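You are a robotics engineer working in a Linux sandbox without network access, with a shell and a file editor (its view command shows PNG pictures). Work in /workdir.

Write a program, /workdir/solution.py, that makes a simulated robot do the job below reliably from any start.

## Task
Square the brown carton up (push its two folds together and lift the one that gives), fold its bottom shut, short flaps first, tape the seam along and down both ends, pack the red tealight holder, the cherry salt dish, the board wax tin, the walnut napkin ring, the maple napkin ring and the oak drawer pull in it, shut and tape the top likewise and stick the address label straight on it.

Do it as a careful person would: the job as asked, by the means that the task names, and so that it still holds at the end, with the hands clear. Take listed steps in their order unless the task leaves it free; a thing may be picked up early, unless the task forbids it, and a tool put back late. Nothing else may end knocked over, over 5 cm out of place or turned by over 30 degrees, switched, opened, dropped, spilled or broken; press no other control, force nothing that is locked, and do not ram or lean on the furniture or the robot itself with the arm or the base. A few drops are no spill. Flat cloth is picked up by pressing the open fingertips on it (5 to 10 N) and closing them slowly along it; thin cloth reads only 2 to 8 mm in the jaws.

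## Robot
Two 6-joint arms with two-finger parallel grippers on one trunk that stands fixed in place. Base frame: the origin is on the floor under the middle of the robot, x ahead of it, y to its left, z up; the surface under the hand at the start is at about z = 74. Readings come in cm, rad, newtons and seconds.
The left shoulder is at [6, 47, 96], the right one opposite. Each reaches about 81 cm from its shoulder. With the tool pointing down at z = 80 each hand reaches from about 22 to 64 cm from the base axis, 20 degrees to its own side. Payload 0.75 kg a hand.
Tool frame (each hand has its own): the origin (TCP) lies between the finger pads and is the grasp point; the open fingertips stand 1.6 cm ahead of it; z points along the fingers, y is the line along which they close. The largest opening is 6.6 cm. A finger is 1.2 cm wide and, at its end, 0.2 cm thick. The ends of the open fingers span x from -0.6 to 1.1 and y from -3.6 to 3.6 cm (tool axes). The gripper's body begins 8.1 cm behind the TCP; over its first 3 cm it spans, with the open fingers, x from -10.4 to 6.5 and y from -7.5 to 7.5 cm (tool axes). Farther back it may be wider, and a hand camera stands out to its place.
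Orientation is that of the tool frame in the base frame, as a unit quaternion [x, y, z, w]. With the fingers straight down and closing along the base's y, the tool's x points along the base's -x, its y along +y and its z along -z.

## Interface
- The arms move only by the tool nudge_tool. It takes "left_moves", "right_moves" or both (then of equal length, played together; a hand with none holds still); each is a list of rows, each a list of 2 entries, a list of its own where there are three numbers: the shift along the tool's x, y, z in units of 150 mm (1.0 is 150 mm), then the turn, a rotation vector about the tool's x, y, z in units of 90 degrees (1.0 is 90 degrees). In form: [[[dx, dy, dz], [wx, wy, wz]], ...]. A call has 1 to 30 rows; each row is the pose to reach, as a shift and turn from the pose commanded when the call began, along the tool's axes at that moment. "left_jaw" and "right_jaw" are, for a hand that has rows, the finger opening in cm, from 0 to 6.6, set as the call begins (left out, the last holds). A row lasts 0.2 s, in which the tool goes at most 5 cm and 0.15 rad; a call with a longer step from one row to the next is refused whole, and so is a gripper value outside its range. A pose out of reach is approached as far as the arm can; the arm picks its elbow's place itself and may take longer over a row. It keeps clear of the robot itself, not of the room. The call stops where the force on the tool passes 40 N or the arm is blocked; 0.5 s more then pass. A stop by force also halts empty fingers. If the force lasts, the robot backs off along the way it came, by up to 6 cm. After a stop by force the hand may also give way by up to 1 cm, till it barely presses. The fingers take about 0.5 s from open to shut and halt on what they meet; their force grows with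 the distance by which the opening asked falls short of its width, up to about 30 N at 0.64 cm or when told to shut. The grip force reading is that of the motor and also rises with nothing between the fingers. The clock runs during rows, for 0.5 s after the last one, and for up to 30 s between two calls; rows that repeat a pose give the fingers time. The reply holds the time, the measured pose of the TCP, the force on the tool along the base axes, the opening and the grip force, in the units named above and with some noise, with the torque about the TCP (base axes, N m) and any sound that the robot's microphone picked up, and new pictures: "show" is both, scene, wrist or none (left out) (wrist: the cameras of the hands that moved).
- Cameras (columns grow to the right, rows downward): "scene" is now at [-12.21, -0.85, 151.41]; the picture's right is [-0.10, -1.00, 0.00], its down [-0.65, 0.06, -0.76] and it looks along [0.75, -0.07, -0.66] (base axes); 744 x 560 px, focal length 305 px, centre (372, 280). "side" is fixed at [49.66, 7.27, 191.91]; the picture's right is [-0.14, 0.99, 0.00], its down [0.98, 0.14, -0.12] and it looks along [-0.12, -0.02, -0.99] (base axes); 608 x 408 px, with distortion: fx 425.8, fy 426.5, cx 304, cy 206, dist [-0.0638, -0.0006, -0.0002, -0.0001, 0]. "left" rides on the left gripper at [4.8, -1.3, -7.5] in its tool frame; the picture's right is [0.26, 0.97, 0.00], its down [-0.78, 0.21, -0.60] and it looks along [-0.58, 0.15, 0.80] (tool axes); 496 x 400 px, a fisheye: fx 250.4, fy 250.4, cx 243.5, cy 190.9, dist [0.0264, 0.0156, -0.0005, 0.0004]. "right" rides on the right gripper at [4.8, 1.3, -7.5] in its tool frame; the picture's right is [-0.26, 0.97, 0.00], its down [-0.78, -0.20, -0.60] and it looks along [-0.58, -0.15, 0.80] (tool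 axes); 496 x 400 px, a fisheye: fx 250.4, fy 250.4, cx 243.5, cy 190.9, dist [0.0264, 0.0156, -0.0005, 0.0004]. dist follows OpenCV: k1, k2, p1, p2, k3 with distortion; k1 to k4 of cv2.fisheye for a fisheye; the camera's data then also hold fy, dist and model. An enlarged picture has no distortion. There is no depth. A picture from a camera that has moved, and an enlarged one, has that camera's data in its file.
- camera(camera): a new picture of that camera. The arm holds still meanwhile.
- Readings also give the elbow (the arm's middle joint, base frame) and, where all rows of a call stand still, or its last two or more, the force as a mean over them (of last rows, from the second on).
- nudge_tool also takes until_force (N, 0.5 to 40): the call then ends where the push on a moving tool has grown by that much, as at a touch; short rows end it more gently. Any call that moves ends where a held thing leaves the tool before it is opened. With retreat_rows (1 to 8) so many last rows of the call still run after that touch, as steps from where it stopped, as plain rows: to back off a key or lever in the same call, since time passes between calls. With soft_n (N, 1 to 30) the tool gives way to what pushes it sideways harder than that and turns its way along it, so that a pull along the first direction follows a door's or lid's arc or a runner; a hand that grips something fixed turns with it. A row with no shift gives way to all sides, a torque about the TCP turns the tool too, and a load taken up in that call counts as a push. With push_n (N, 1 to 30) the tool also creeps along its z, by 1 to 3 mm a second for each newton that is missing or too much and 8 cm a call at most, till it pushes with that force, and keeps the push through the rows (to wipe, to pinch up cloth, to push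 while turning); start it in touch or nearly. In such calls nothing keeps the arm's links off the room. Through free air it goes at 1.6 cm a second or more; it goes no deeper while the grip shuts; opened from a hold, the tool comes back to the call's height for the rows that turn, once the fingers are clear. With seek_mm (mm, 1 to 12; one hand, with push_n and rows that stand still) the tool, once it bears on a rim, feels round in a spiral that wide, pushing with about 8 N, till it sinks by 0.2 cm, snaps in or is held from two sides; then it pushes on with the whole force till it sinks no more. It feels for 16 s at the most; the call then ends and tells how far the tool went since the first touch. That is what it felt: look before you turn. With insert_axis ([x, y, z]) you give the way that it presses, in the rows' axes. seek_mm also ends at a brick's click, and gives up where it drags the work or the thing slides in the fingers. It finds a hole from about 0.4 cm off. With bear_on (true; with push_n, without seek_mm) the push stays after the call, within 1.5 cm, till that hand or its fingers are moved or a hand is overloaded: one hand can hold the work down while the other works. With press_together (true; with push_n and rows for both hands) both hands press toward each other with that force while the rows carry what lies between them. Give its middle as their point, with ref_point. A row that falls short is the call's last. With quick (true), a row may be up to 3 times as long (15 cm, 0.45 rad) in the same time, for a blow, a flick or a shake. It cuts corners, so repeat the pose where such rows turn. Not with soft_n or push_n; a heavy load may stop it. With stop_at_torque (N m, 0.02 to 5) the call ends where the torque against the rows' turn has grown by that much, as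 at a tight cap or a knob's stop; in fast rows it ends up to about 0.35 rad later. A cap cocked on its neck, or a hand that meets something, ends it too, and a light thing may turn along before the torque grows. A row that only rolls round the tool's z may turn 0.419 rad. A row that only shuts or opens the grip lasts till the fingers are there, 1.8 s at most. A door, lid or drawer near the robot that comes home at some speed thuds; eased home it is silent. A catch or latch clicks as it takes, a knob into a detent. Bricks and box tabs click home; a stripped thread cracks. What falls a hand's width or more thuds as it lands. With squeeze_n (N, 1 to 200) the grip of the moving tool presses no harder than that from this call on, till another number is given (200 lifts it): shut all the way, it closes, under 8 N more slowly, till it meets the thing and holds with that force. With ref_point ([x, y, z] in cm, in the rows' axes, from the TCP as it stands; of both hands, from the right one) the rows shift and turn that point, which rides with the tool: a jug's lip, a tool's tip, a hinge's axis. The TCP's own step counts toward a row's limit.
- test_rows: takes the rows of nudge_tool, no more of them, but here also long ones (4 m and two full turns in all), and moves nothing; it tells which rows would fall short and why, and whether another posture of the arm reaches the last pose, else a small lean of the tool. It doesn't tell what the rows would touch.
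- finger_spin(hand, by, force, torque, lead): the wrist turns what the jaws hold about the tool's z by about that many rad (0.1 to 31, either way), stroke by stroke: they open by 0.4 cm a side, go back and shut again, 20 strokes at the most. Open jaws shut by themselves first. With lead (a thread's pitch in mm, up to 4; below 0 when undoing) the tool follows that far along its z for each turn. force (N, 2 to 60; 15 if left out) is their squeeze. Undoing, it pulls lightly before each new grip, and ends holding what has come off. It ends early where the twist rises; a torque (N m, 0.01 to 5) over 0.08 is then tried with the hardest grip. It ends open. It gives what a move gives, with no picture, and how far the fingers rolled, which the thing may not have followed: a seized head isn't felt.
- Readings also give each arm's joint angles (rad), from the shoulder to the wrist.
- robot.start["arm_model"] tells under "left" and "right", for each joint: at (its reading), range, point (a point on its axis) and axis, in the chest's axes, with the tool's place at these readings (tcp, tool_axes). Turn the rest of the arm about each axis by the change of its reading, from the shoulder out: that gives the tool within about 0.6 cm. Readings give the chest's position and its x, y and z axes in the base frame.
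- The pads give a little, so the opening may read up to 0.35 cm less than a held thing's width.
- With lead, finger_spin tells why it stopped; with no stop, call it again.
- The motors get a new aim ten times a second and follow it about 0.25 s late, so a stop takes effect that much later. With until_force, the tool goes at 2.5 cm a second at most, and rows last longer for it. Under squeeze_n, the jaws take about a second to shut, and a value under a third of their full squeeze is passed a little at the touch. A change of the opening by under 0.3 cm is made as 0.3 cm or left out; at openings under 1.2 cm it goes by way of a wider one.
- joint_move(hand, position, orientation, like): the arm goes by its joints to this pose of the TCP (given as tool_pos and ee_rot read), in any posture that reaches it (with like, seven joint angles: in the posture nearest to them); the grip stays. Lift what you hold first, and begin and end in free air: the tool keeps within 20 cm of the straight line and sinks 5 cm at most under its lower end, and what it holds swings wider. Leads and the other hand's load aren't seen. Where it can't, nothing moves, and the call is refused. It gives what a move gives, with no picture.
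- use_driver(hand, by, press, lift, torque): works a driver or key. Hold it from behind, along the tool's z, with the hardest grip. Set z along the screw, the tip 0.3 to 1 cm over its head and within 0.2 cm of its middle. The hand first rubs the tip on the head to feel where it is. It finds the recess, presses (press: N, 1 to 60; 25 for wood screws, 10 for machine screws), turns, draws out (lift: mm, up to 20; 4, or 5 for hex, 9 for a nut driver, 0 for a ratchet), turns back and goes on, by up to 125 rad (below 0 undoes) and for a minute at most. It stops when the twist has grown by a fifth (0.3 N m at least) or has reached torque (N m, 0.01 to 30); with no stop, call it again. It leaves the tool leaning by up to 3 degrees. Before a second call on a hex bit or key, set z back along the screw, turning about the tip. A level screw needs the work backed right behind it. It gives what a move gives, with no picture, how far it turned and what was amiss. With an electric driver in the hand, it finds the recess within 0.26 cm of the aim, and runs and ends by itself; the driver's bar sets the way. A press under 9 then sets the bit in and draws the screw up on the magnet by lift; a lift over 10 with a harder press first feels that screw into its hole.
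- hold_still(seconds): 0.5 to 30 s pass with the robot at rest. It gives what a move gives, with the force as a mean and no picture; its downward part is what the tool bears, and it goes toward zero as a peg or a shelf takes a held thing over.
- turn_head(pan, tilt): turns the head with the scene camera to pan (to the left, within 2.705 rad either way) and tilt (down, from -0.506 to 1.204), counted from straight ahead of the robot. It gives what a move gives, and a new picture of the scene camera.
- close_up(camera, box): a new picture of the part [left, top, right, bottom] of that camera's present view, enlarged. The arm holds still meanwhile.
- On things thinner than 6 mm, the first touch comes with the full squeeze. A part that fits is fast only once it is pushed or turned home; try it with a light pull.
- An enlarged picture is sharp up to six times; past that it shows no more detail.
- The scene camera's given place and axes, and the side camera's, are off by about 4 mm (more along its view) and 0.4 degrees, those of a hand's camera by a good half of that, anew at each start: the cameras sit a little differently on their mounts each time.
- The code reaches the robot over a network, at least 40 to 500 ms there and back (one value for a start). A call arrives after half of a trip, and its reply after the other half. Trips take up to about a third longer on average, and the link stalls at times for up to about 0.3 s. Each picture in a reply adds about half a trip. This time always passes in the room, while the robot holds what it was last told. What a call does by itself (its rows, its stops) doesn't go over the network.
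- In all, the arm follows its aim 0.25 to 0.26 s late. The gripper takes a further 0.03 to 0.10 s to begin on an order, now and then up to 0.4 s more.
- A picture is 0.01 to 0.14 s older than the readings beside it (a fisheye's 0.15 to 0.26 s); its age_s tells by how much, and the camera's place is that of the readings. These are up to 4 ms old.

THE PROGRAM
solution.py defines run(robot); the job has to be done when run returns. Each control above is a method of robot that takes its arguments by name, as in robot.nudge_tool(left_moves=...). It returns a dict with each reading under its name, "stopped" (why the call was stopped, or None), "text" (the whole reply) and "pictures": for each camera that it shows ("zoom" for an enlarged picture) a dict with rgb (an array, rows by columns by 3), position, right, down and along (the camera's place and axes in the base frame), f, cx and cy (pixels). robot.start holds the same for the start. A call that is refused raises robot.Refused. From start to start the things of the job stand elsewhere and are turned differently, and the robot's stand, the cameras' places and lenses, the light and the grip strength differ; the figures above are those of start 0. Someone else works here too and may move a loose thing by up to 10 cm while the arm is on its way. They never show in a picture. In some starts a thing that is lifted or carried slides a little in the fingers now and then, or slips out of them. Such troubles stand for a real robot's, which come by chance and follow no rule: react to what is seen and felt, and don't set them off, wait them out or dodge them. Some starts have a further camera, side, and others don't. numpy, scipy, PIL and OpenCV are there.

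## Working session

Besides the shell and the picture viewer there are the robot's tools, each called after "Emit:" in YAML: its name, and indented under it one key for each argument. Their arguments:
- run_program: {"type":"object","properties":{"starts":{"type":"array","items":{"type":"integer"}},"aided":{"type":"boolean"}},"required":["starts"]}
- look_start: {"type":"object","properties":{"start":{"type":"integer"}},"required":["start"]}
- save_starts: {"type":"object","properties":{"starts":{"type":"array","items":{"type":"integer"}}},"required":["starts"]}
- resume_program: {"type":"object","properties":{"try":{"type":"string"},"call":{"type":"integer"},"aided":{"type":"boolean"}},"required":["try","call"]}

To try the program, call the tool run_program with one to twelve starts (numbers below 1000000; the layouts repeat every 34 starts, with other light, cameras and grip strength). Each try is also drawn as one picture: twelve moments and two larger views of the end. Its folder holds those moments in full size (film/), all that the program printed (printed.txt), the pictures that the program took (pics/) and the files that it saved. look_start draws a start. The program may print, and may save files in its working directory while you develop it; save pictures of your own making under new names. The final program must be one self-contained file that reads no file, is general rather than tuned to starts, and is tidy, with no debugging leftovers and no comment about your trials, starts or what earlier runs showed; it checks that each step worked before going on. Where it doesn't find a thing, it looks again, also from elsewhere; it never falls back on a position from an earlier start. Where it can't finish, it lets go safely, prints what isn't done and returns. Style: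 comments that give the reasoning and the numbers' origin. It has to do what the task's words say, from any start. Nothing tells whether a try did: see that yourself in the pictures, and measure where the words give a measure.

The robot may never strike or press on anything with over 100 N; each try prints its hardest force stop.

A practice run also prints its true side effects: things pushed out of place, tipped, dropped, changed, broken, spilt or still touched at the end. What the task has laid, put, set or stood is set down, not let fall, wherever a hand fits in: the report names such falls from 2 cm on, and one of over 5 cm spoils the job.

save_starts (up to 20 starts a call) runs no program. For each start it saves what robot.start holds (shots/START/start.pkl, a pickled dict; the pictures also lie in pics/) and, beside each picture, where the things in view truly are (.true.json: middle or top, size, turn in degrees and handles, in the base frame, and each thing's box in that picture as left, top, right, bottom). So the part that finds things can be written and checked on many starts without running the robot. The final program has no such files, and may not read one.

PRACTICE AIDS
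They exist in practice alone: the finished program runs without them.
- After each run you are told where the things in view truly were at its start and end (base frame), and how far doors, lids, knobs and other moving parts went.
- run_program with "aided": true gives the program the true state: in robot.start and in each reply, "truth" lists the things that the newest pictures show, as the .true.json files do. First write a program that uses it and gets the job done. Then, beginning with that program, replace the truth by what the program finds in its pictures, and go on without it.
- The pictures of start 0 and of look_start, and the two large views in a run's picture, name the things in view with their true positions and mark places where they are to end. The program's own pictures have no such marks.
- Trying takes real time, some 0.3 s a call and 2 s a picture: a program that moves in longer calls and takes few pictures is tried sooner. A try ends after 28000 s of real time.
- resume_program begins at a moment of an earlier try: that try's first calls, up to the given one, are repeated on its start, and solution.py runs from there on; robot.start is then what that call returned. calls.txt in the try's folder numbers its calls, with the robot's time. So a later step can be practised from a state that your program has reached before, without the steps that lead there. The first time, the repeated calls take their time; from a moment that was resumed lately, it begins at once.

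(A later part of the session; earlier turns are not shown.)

```bash
cd /workdir; for s in 12 19 25; do echo "## $s"; grep -B4 -A6 'stopped: ' runs/084_start$s/log.txt | sed 's/ f9.*//; s/the commanded.*//' | cut -c1-170 | grep -v '^C\|^--' | tail -22; done; echo; grep -A12 RETRY runs/084_start29/log.txt | cut -c1-150 | head -24
```

```text
## 12
  [142] gun slid [ 51.1 -39.1 -16.6] [47.8, -38.9, 76.9]: r lag -0.1,0.0,0.0 w 4.96 | C 35.1,-0.8,13.1 y-29 t90 w90
  spot tape gun 3.0 [ 51.  -39.2 342.5] 0.67
  [147] gun gripped: r lag -0.0,0.1,0.1 w 2.17 | C 35.1,-0.8,13.1 y-29 t90 w90
  [149] stands: roller 43.4,-25.0,-8.4 rigid 43.9,-29.4,-8.9 p68 lean 18 lag 0.1,-0.0,0.3 w 2.17 
  [150] stopped: stopped in row 7 (right hand): the held thing left the tool; 
RETRY [152] the tape gun has slipped out of the fingers ['g', 'seal', 'run', 'return_gun']
[152] x | l tip=31.2,1.1,92.7 e=-0.0,-0.0,0.1 F=-2,2,5 w=6.55 | r tip=47.5,-32.1,123.9 e=-0.2,-0.0,0.8 F=-3,0,-2 w=5.05
  [157] seen 34.5,-0.8,-29.0,90.0 [52 88 52 88] fit 0.57 | C 35.0,-0.8,13.1 y-29 t90 w90 b l89 rnan f53 b53
  [159] seen 34.5,-0.8,-29.0,90.0 [52 91 54 86] fit 0.60 | C 35.0,-0.8,13.1 y-29 t90 w90 b l89 rnan f53 b53
  [162] long (30, 7): b l89 r94 f53 b53 | lag -1.2,-0.9,-0.1 0.1,0.1,0.0 C 35.0,-0.8,13.1 y-29 t90 w90
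## 19
  spot tape gun 3.0 [ 53.5 -37.  355.6] 0.86
  gun [ 53.5 -37.  355.6] [0 0 0]
  spot tape gun 3.0 [ 53.5 -37.  355.8] 0.82
  [127] gun gripped: r lag -0.0,0.0,0.0 w 2.16 | C 35.3,-1.7,13.1 y-29 t90 w91
  [128] stopped: stopped in row 8 (right hand): the held thing left the tool; 
RETRY [130] the tape gun has slipped out of the fingers ['g', 'seal', 'run', 'return_gun']
[130] x | l tip=31.5,0.6,92.7 e=0.0,-0.0,0.1 F=-1,2,4 w=6.55 | r tip=46.7,-35.7,96.0 e=-0.1,-0.0,0.7 F=-0,1,-2 w=4.97
  [136] seen 35.3,-1.1,-27.7,90.0 [90 90 90 90] fit 0.56 | C 35.5,-1.9,13.1 y-29 t90 w91 b l88 rnan f53 b53
  [138] seen 35.3,-1.1,-27.7,90.0 [89 90 92 90] fit 0.56 | C 35.5,-1.9,13.1 y-29 t90 w91 b l88 rnan f53 b53
  [141] long (30, 7): b l88 r94 f53 b53 | lag -1.3,-1.0,0.0 -0.0,0.1,-0.2 C 35.2,-1.8,13.1 y-29 t90 w91
  gun [ 54.3 -35.5 351. ] [0 0 0]
  spot tape gun 3.0 [ 54.3 -35.6 350.9] 0.71
  [157] gun gripped: r lag 0.0,0.2,0.1 w 2.16 | C 35.5,-1.8,13.1 y-29 t90 w90
  [159] stands: roller 44.0,-21.6,-8.9 rigid 44.6,-22.2,-8.9 p67 lean 9 lag 0.1,0.1,0.2 w 2.16 
  [160] stopped: stopped in row 13 (right hand): the held thing left the tool; 
RETRY [162] the tape gun has slipped out of the fingers ['g', 'seal', 'run', 'return_gun']
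[162] x | l tip=31.7,0.7,92.7 e=0.0,-0.0,0.1 F=-2,2,4 w=6.55 | r tip=41.1,-21.2,130.8 e=-0.3,-0.4,0.7 F=-2,-1,-3 w=4.97
  [167] seen 35.4,-1.3,-28.9,90.0 [52 88 52 88] fit 0.58 | C 35.5,-1.7,13.1 y-29 t90 w90 b l88 rnan f54 b54
  [169] seen 35.4,-1.3,-28.9,90.0 [53 91 54 86] fit 0.63 | C 35.5,-1.7,13.1 y-29 t90 w90 b l88 rnan f54 b54
  [172] long (30, 7): b l88 r94 f54 b54 | lag -1.2,-0.9,-0.0 0.1,0.1,-0.0 C 35.5,-1.7,13.1 y-29 t90 w90
## 25
  [351] (-12.6, -5.2, 53, -3, 0): roller -13.3,-1.8,-5.8 rigid -9.6,-0.4,-4.2 p57 lean -1 lag 0.3,-0.1,-0.1 w 2.43 snap
  [352] (-14.6, -4, 55, 0, 0): roller -17.7,-1.5,-5.3 rigid -13.9,-0.4,-4.1 p65 lean -1 lag 0.1,-0.1,-0.1 w 2.43 
  [353] (-16, 7, 75, 0, 0): roller -18.3,0.2,6.8 rigid -15.4,-0.3,7.0 p82 lean 4 lag -0.1,-0.0,-0.0 w 2.34 
  [354] away: roller -13.6,-19.4,7.6 rigid -11.1,-20.1,8.1 p76 lean 5 lag 0.2,-0.0,-0.0 w 2.34 
  [358] stopped: stopped in row 16 (right hand): the held thing left the tool; 
RETRY [360] the tape gun has slipped out of the fingers ['g', 'seal', 'run', 'return_gun']
[360] x | l tip=24.9,44.1,102.4 e=0.0,0.0,0.0 F=0,-0,0 w=0.09 | r tip=39.8,-25.7,124.3 e=-0.2,-0.2,0.6 F=-2,-0,-3 w=5.01
  [364] seen 37.1,-0.3,-32.3,90.0 [90 90 90 90] fit 0.42 | C 36.7,0.4,5.2 y-32 t90 w90 t lnan rnan fnan bnan
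  [366] seen 37.0,-0.2,-32.0,90.0 [87 90 84 90] fit 0.47 | C 36.7,0.4,5.2 y-32 t90 w90 t lnan rnan fnan bnan
  [369] long (30, 7): t l90 r90

RETRY [185] tape is missing on the near end ['g', 'seal', 'run', 'inspect']
[185] x | l tip=24.9,44.2,102.4 e=-0.1,0.2,-0.0 F=0,-1,-0 w=0.0 | r tip=24.8,-44.0,102.4 e=-0.2,-0.0,-0.0 F=2,0,0 w=6.59
C 34.8,-1.0,13.1 y-30 t90 w91 b l90 r94 f90 bnan
  [189] seen 34.6,-0.8,-28.7,90.0 [90 90 90 90] fit 0.43 | C 34.8,-1.0,13.1 y-30 t90 w91 b l90 r94 f90 bnan
  [191] seen 34.6,-0.9,-28.8,90.0 [83 90 86 98] fit 0.45 | C 34.8,-1.0,13.1 y-30 t90 w91 b l90 r94 f90 bnan
  [194] long (30, 7): b l90 r94 f90 b90 | lag -1.2,-0.9,-0.1 0.1,0.2,0.0 C 34.8,-1.0,13.1 y-30 t90 w91
  [195] long (35, 8): b l90 r94 f90 b90 | lag -1.2,-0.9,-0.1 0.0,0.1,-0.2 C 34.8,-1.0,13.1 y-30 t90 w91
  [196] long (91, 10): b l90 r94 f90 b90 | lag 0.0,0.4,0.0 0.0,0.0,1.0 C 35.1,-0.4,13.1 y-30 t90 w91
  [200] above: b l90 r94 f90 b90 | lag 0.1,-0.1,0.2 -0.1,-0.1,-0.1 C 34.8,-1.0,13.1 y-30 t90 w91
  [201] held: b l90 r94 f90 b90 | lag -0.2,-0.1,0.1 -0.1,-0.1,-0.1 C 34.8,-1.2,13.1 y-30 t90 w91
  [201] held: l lag -0.2,-0.1,0.1 w 6.53 | C 34.8,-1.2,13.1 y-30 t90 w91
  [202] seen 34.7,-0.9,-28.3,90.0 [90 90 90 90] fit 0.31 | C 34.8,-1.2,13.1 y-30 t90 w91 b l90 r94 f90 b90
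  [203] seen 34.6,-0.9,-28.3,90.0 [90 90 90 90] fit 0.33 | C 34.8,-1.2,13.1 y-30 t90 w91 b l90 r94 f90 b90
RETRY [203] the carton isn't where or how it should be ['g', 'seal', 'shut', 'hold_shut', 'see_carton']
[203] x | l tip=30.8,1.0,92.4 e=-0.2,-0.1,0.1 F=-2,0,16 w=6.53 | r tip=24.9,-44.1,102.3 e=-0.1,-0.1,-0.1 F=1,0,0 w=6.59
C 34.8,-1.2,13.1 y-30 t90 w91 b l90 r94 f90 b90
  [208] seen 34.6,-0.9,-28.6,90.0 [90 90 90 90] fit 0.43 | C 34.8,-1.0,13.1 y-30 t90 w91 b l90 r94 f90 bnan
  [210] seen 34.5,-0.9,-28.9,90.0 [83 90 84 98] fit 0.45 | C 34.8,-1.0,13.1 y-30 t90 w91 b l90 r94 f90 bnan
  [213] long (30, 7): b l90 r94 f90 b90 | lag -1.1,-0.9,-0.1 0.0,0.0,-0.1 C 34.8,-1.0,13.1 y-30 t90 w91
  [214] long (35, 8): b l90 r94 f90 b90 | lag -1.1,-0.9,-0.0 0.0,0.1,-0.2 C 34.8,-1.0,13.1 y-30 t90 w91
  [215] long (91, 10): b l90 r94 f90 b90 | lag 0.0,0.3,0.0 0.2,0.0,1.1 C 35.0,-0.6,13.1 y-30 t90 w91
  [219] above: b l91 r94 f90 b90 | lag 0.1,-0.1,0.1 -0.2,-0.1,0.0 C 34.8,-1.2,13.1 y-30 t90 w91
  [220] held: b l91 r94 f90 b90 | lag -0.1,0.1,0.0 -0.2,-0.1,0.0 C 34.6,-1.3,13.1 y-30 t90 w91
  [220] held: l lag -0.1,0.1,0.0 w 6.55 | C 34.6,-1.3,13.1 y-30 t90 w91
```

```bash
cd /workdir; wc dev/p/*.py
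```

```text
   414   2273  17830 dev/p/a_core.py
   165    954   7825 dev/p/b_sight.py
   385   2442  18690 dev/p/c_things.py
   285   1644  14192 dev/p/d_bench.py
   155   1294  10393 dev/p/dev.py
   251   1509  12233 dev/p/e_square.py
   163   1238   9167 dev/p/f_turn.py
   139    816   7226 dev/p/g_fold.py
   321   2094  16805 dev/p/h_tape.py
   122    805   6455 dev/p/i_pack.py
   109    652   5360 dev/p/j_label.py
    57    185   2211 dev/p/k_job.py
    25     59   1473 dev/p/x1.py
     1      3     29 dev/p/x2.py
    29     94   2002 dev/p/x3.py
    52    159   3414 dev/p/x4.py
    34    287   1899 dev/p/x5.py
    19    108    903 dev/p/x6.py
  2726  16616 138107 total
```

```bash
cd /workdir/dev/p; cat h_tape.py
```

```text
# ---------------------------------------------------------------------------------------------
# Taping
# ---------------------------------------------------------------------------------------------

def gun_axes(pitch, e):
    """The gun's own x, y and z when it stands over a line along e, its head down by the pitch."""
    x = e * np.cos(rad(pitch)) - Z * np.sin(rad(pitch))
    y = e * np.sin(rad(pitch)) + Z * np.cos(rad(pitch))
    return np.column_stack([x, y, np.cross(x, y)])


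class Taping(Step):
    # In the gun's frame (see make_gun): the roller's middle, the grip close behind the head, where
    # the weight twists it least, and the middle of the gun's 0.42 kg.
    ROLLER, GRIP, WEIGHT = vec(10.6, -6, 2.9), vec(-9.1, -2.6, 2.3), vec(-1.9, -1, 2.4)
    # Tool axes in the gun's frame. Slanted toward the head, the fingers let the wrist follow all
    # pitches. Upright, they keep the hand off the deck wherever the gun lies.
    HELD, SLIDING = frame_zy(leaning((-X, 30)), -Y), DOWN
    GIVE = 0.095  # N m that the pads take for each degree that the gun twists between them
    HULL = np.concatenate([lathed((5.3, 0.5), (5.3, 5.3)), lathed((1.22, 0.3), (1.22, 5.4)) + level(ROLLER),
                           block((-7, -5.4, 0), (0.6, 2, 0)), block((10, -6.6, 0), (10.9, -5.4, 0))])
    # What the scene camera sees of the standing gun: the roll, the roller and the tape between them.
    MARKS = np.concatenate([circle(5.3 * Z, 5.4, -140, 140, 24), circle(5.3 * Z, 3.75, count=24),
                            circle(0.5 * Z, 5.4, -130, -50, 8), circle(vec(10.6, -6, 5.4), 1.22, count=12),
                            line((4.8, 2.5, 5.3), (9.5, -6.6, 5.3), 1)[3:],
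                            line((11.6, -6.7, 0.5), (11.6, -6.7, 5.3), 1)])

    def __init__(self, bench):
        super().__init__(bench)
        self.held = self.HELD  # the tool's axes in the frame of an upright gun
        self.aside = 0.0  # by how much the roller is aimed left of the seam, to end up on it
        self.home = None  # where the gun lay when the hand first took it

    def holding(self, roller, axes, force=NONE):
        """The hand's pose for a place of the roller, the gun's axes and a push on the roller.

        Pushed, the gun turns between the pads about the fingers' length, so the hand turns back
        by as much; else the roller would bear on one end only.
        """
        R = axes @ self.held
        lever = R @ self.right.push_at
        twist = np.cross(lever, force) @ axes[:, 2] / 100 / self.GIVE
        return roller - lever, turn(R[:, 2], -twist / (R[:, 2] @ axes[:, 2])) @ R, force

    def at_handle(self, place, held):
        return placed(self.GRIP, *place), about_z(rad(place[2])) @ held

    def way_up(self, place):
        """Lifted flat, the gun would swing in the jaws; so its head stays down till it stands."""
        lying, roller = about_z(rad(place[2])), level(placed(self.ROLLER, *place))
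        swing = spin_of(gun_axes(65, lying[:, 0]) @ lying.T)
        way = [self.at_handle(place, self.HELD)]
        for share in np.linspace(0.1, 1, 10):
            axes = spin(swing * share) @ lying
            height = np.interp(share, [0, 0.2, 0.5, 1], [0, 0.6, 0.8, 8]) - ((self.HULL - self.ROLLER) @ axes[2]).min()
            way.append((roller + (TABLE + height) * Z + axes @ (self.GRIP - self.ROLLER), axes @ self.HELD))
        return way

    def lifting_place(self):
        """The nearest place at which the hand clears the deck and the wrist can stand the gun up."""
        bench, gun = self.bench, self.bench.gun

        def room(place):
            points = gun.points(place)[::4]
            return min(bench.room(points, without=[gun]), self.carton.distance(points).min())

        changes = sorted(itertools.product(range(-12, 13), range(-8, 13, 2), range(-24, 25, 8)),
                         key=lambda change: np.hypot(*change[:2]) + abs(change[2]) / 5)
        tight = min(room(gun.place) - 0.2, 1)
        for change in np.array(changes):
            way = self.way_up(gun.place + change)
            way = [raised(way[0], by) for by in (14, 10, 6, 3)] + way
            spare = change.any()  # for the error of the slide
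            # With the standing gun over 62 cm from its axis, the shoulder stalls.
            if (np.linalg.norm(level(gun.at(self.ROLLER, gun.place + change) - self.right.shoulder)) < 62 - spare and
                    self.right.ease(*way) > 4 + 2 * spare and
                    bench.room(swept(way, 5), without=[gun]) > 0.6 * spare and
                    all(room(gun.place + change * share) > tight for share in (0.33, 0.67, 1))):
                log('  gun', gun.place.round(1), change)
                return gun.place + change
        raise Trouble('there is no room to stand the tape gun up')

    def grip_gun(self, held):
        body, right, gun = self.body, self.right, self.bench.gun
        seen = None
        while seen is None or np.abs(gun.place - seen)[:2].max() > 1.5:
            seen = gun.place
            self.fly(right, raised(self.at_handle(seen, held), 14), right_jaw=5)
            self.bench.spot(gun)
        pose = self.at_handle(gun.place, held)
        self.fly(right, raised(pose, 14), right_jaw=5)
        body.go(right, [raised(pose, 8), raised(pose, 4.5), pose], step=1.5)
        body.jaws(right, 0, rows=6, squeeze_n=200)
        log_hand(self, 'gun gripped', right)
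        if not self.holds_gun():
            self.let_gun_go()
            raise Trouble("the fingers missed the gun's handle")
        if self.home is None:
            self.home = gun.place

    def holds_gun(self):
        return 1.5 < self.body.opening(self.right) < 3.2  # the handle is 2.2 cm wide in the pads

    def let_gun_go(self):
        self.right.load, self.right.push_at = [], TIP
        self.body.jaws(self.right, 5)
        self.rise(14, self.right)

    def slide_gun(self, goal, slack=0.5):
        """Slides the gun to a place, unless it lies within slack cm of it. Tells whether it did."""
        gun = self.bench.gun
        if np.abs(gun.points(goal) - gun.points()).max() < slack:
            return False
        self.grip_gun(self.SLIDING)
        change = np.r_[(goal - gun.place)[:2], wrap(goal[2] - gun.place[2])]
        try:
            way = [self.at_handle(gun.place + change * share, self.SLIDING) for share in np.linspace(0, 1, 6)]
            rubbing = -2 * unit(way[-1][0] - way[0][0])
            self.body.go(self.right, [pose + (rubbing,) for pose in way[1:]] + way[-1:], step=0.8, twist=0.04)
            gun.place = goal
        finally:
            self.let_gun_go()
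        log_hand(self, f'gun slid {goal.round(1)} {Dev.seen["red tape gun"]["centre"]}', self.right)
        return True

    def take_gun(self):
        self.grip_gun(self.HELD)
        self.held, self.aside = self.HELD, 0.0
        self.right.load = [(-0.42 * 9.81 * Z, self.HELD.T @ (self.WEIGHT - self.GRIP))]
        self.right.push_at = self.HELD.T @ (self.ROLLER - self.GRIP)
        self.body.go(self.right, self.way_up(self.bench.gun.place), step=1.5, twist=0.07)
        log_gun(self, 'stands')

    def lay_gun_down(self):
        """From wherever it is: off the carton, over to its place and down the way it came."""
        body, right, gun = self.body, self.right, self.bench.gun
        way = self.way_up(gun.place)
        p, R = right.aim[:2]
        roller = p + R @ right.push_at
        if self.carton.distance(roller) < 8:  # toward the shoulder too, in case that has stalled
            body.shift(right, (self.carton.top[2] + 7 - roller[2]) * Z - 8 * self.carton.n, step=1.5)
            self.away()
        if roller[2] > TABLE + 6:
            body.go(right, raised(way[-1], 6), step=2, twist=0.07)
        else:
            way = way[:1 + np.argmin([np.linalg.norm(pose[0] - p) for pose in way])]
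        body.go(right, way[::-1], step=1.5, twist=0.07)

    def return_gun(self):
        right = self.right
        if not right.load:
            return
        for _ in range(3):
            if not self.holds_gun():
                self.bench.gun.place[:2] = right.aim[0][:2]
                self.let_gun_go()
                raise Trouble('the tape gun has slipped out of the fingers')
            with suppress(Halted):
                self.lay_gun_down()
                break
        else:
            self.bench.let_go(right)
        self.let_gun_go()

    def measure_gun(self):
        """The gun's weight tilts it in the jaws, by up to 12 degrees or 4 cm at the roller."""
        p, R = self.body.pose(self.right)
        axes = R @ self.HELD.T

        def strokes(slip):  # a rotation vector in degrees, and a shift along the handle
            return p + slip[3] * axes[:, 0] + (self.MARKS - self.GRIP) @ (axes @ spin(rad(slip[:3]))).T

        def merit(slip, blur=4):  # flat pads leave it little room to turn about its other axes
            return edges.agreement(strokes(slip), blur).mean() - (0.005, 0, 0.01, 0.02) @ slip ** 2

        edges = self.bench.edges(strokes(np.zeros(4)), 5)
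        slip = max((vec(0, tilt, twist, 0) for tilt in range(-8, 17) for twist in (-2, 0, 2)), key=merit)
        for blur, share in ((4, 1), (1, 0.3)):
            slip, fit = climb(lambda trial: merit(trial, blur), slip, share * vec(1, 1, 1, 0.3), 3)
        log('  gun in hand', slip.round(1), f'{fit:.2f}')
        if fit < 0.3:
            raise Trouble("the tape gun doesn't sit right in the fingers")
        tilt = rad(slip[1]) * Y
        self.right.push_at = self.HELD.T @ (spin(tilt) @ (self.ROLLER - self.GRIP) + slip[3] * X)
        # Set quite upright, it would swing back by two thirds of the tilt at the first push. Left
        # to lean by over 7 degrees, it would stand on the roller's rim and keel over farther.
        self.held = spin(rad(max(slip[1] / 3, slip[1] - 6)) * Y).T @ self.HELD

    def roll(self, *spots, step=0.7, twist=0.05):
        """Takes the roller through spots: along the seam, up from the top, pitch, push along, push up.

        Tape sticks to the seam only within about 1.5 cm of it, so each call corrects the next.
        """
        carton = self.carton
        self.body.heard = []
        # A push on an end wall shifts the roller to the right, by about 0.12 cm for each N.
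        self.body.go(self.right, [
            self.holding(carton.top + along * carton.e + up * Z + (self.aside + 0.12 * abs(push)) * carton.n,
                         gun_axes(pitch, carton.e), push * carton.e + push_up * Z)
            for along, up, pitch, push, push_up in spots], step=step, twist=twist)
        off = (self.body.pose(self.right)[0] - self.right.aim[0]) @ carton.n + self.aside
        p, R = self.body.pose(self.right)
        off += (R - self.right.aim[1]) @ self.right.push_at @ carton.n
        self.aside = np.clip(self.aside - 0.6 * off, -1.2, 1.2)
        log_gun(self, str(spots[-1]))
        if spots[-1][:2] in Dev.shots: log_side(self, str(spots[-1]))

    def hold_aside(self):
        """The left hand leaves the seam to the gun and presses near the long wall instead."""
        carton, body = self.carton, self.body
        p, R, _ = self.left.aim
        body.go(self.left, [(p + 1.5 * Z, R), (p + 5 * Z - carton.e + 2 * carton.n, R),
                            (p + 6 * Z + 10 * carton.n, R)], step=2)
        R = frame_zx(leaning((carton.n, 38)), -carton.n)
        spot = carton.top + 6.5 * carton.n
        self.fly(self.left, tip_at(spot + 5 * Z + 2.5 * carton.n, R), left_jaw=0)
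        body.go(self.left, [tip_at(spot + 1.5 * Z, R), tip_at(spot + 0.2 * Z, R, 18 * Z)], step=1)

    def lay_strip(self):
        """Up the far wall, along the seam and down the near wall, with the roller lifted at the edges."""
        carton, body = self.carton, self.body
        wall, top = LENGTH / 2 + CARD + 1.25, 1.35  # the roller's middle when it touches them
        body.go(self.right, [self.holding(carton.top + along * carton.e + aside * carton.n + 4 * Z,
                                          gun_axes(pitch, carton.e))
                             for along, aside, pitch in ((16, -16, 75), (17, -4, 87))], step=2.5, twist=0.06)
        self.measure_gun()
        self.roll((17, 3, 88, 0, 0), (wall + 1.5, -5, 94, 0, 0), step=2)
        self.roll((wall, -5, 105, 0, 0))
        self.roll((wall, -5, 105, 5.5, 0))
        self.roll((wall, -3, 105, 5.5, 0))
        self.roll((wall, -0.8, 105, 5.5, 0))
        self.roll((wall, -0.8, 102, 0, 0), (wall + 0.5, 0.8, 98, 0, 0), (wall - 0.5, 2.6, 95, 0, 0), (8.3, 2.6, 90, 0, 0))
        self.roll((8.3, top, 90, 0, 8))
        self.roll((6.5, top, 88, 0, 8))
        self.hold_aside()
        self.roll((1.5, top, 83, 0, 8))
        self.roll((-4, top, 77, 0, 8))
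        self.roll((-9.4, top, 72, 0, 8))
        self.roll((-9.4, top, 72, 0, 0), (-9.7, 2.6, 70, 0, 0), (-14, 2.3, 55, 0, 0))
        self.roll((-14, -1.7, 39, 0, 0), (-wall, -1.7, 39, 0, 0))
        self.roll((-wall, -1.7, 39, -5.5, 0))
        self.roll((-wall, -5.4, 39, -5.5, 0), step=0.4)
        # From a pitch of 47 on, the blade meets the wall and cuts the tape.
        self.roll((-wall, -5.2, 53, -3, 0))
        self.roll((-wall, -5.2, 53, 0, 0), (-wall - 2, -4, 55, 0, 0))
        self.roll((-16, 0, 65, 0, 0), (-16, 7, 75, 0, 0), step=2, twist=0.08)
        self.away()

    def away(self):
        carton = self.carton
        self.body.go(self.right, self.holding(carton.top - 12 * carton.e - 20 * carton.n + 8 * Z,
                                              gun_axes(70, carton.e)), step=2)
        log_gun(self, 'away')

    def across(self, view, points, first, last):
        """The tints on lines across the seam, from first to last cm left of some points."""
        offsets = np.linspace(first, last, 49)[:, None] * self.carton.n
        return sample(view.tints(), view.project(points[..., None, :] + offsets))

    def seam_taped(self, view):
        """A bare seam shows as a line that is darker by about 0.7; the tape hides it."""
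        alongs = np.linspace(-10.2, 10.2, 12)[:, None] + np.linspace(-0.3, 0.3, 5)
        light = self.across(view, self.carton.top + alongs[..., None] * self.carton.e, -1.2, 1.2)
        light = light[..., 2].mean(axis=1)
        log('  seam', (100 * (np.median(light, axis=1) - light.min(axis=1))).round().astype(int))
        return np.all(np.median(light, axis=1) - light.min(axis=1) < 0.2)

    def end_taped(self, view, way):
        """On the walls the tape is more orange than the card beside it, by 0.35 or more."""
        points = self.carton.top + (LENGTH / 2 + CARD) * way - np.arange(1, 5.1, 0.25)[:, None] * Z
        middle, *sides = (self.across(view, points, *band).mean(axis=1) @ vec(1, -1, 0)
                          for band in ((-1.5, 1.5), (3.3, 4.5), (-4.5, -3.3)))
        log('  end', (10 * (middle - np.max(sides, axis=0))).round().astype(int))
        return np.all(middle - np.max(sides, axis=0) > 0.15)

    def inspect(self):
        """Looks for the tape on the seam and on both ends; only a hand's camera sees the far one."""
        self.bench.retire(self.right)
        scene = self.bench.see_carton().view
        carton = self.carton
        e, n = carton.e, carton.n
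        end = (LENGTH / 2 + CARD) * e
        pose = carton.top + end + 5.6 * e - 3 * n + 3 * Z, frame_zx(0.4 * n - 0.9 * Z, e)
        beside = pose[0] - 10 * n + 4 * Z, pose[1]
        self.fly(self.right, beside, right_jaw=6.6)
        self.body.go(self.right, pose, hold=1)
        behind = self.bench.hand_view(self.right, carton.top + end - 3 * Z, 6)
        self.body.go(self.right, beside)
        self.bench.retire(self.right)
        log_view(self, 'far leg', behind); log_view(self, 'taped', scene)
        parts = {'the far end': self.end_taped(behind, e), 'the seam': self.seam_taped(scene),
                 'the near end': self.end_taped(scene, -e)}
        bare = [part for part, taped in parts.items() if not taped]
        if bare:
            raise Trouble('tape is missing on ' + ' and '.join(bare))

    def run(self):
        """Tapes the flaps that the left hand holds shut."""
        self.bench.spot(self.bench.gun)
        try:
            self.slide_gun(self.lifting_place())
            self.take_gun()
            self.lay_strip()
            self.rise(3, self.left)
            self.body.shift(self.left, 11 * Z + 6 * self.carton.n)
            self.bench.retire(self.left)
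        finally:
            self.return_gun()
        self.inspect()

    def slide_home(self):
        if self.home is None:
            return
        for _ in range(3):
            self.bench.spot(self.bench.gun)
            if not self.slide_gun(self.home, 2):
                return
            self.bench.retire(self.right)
        raise Trouble("the tape gun isn't back at its place")
```

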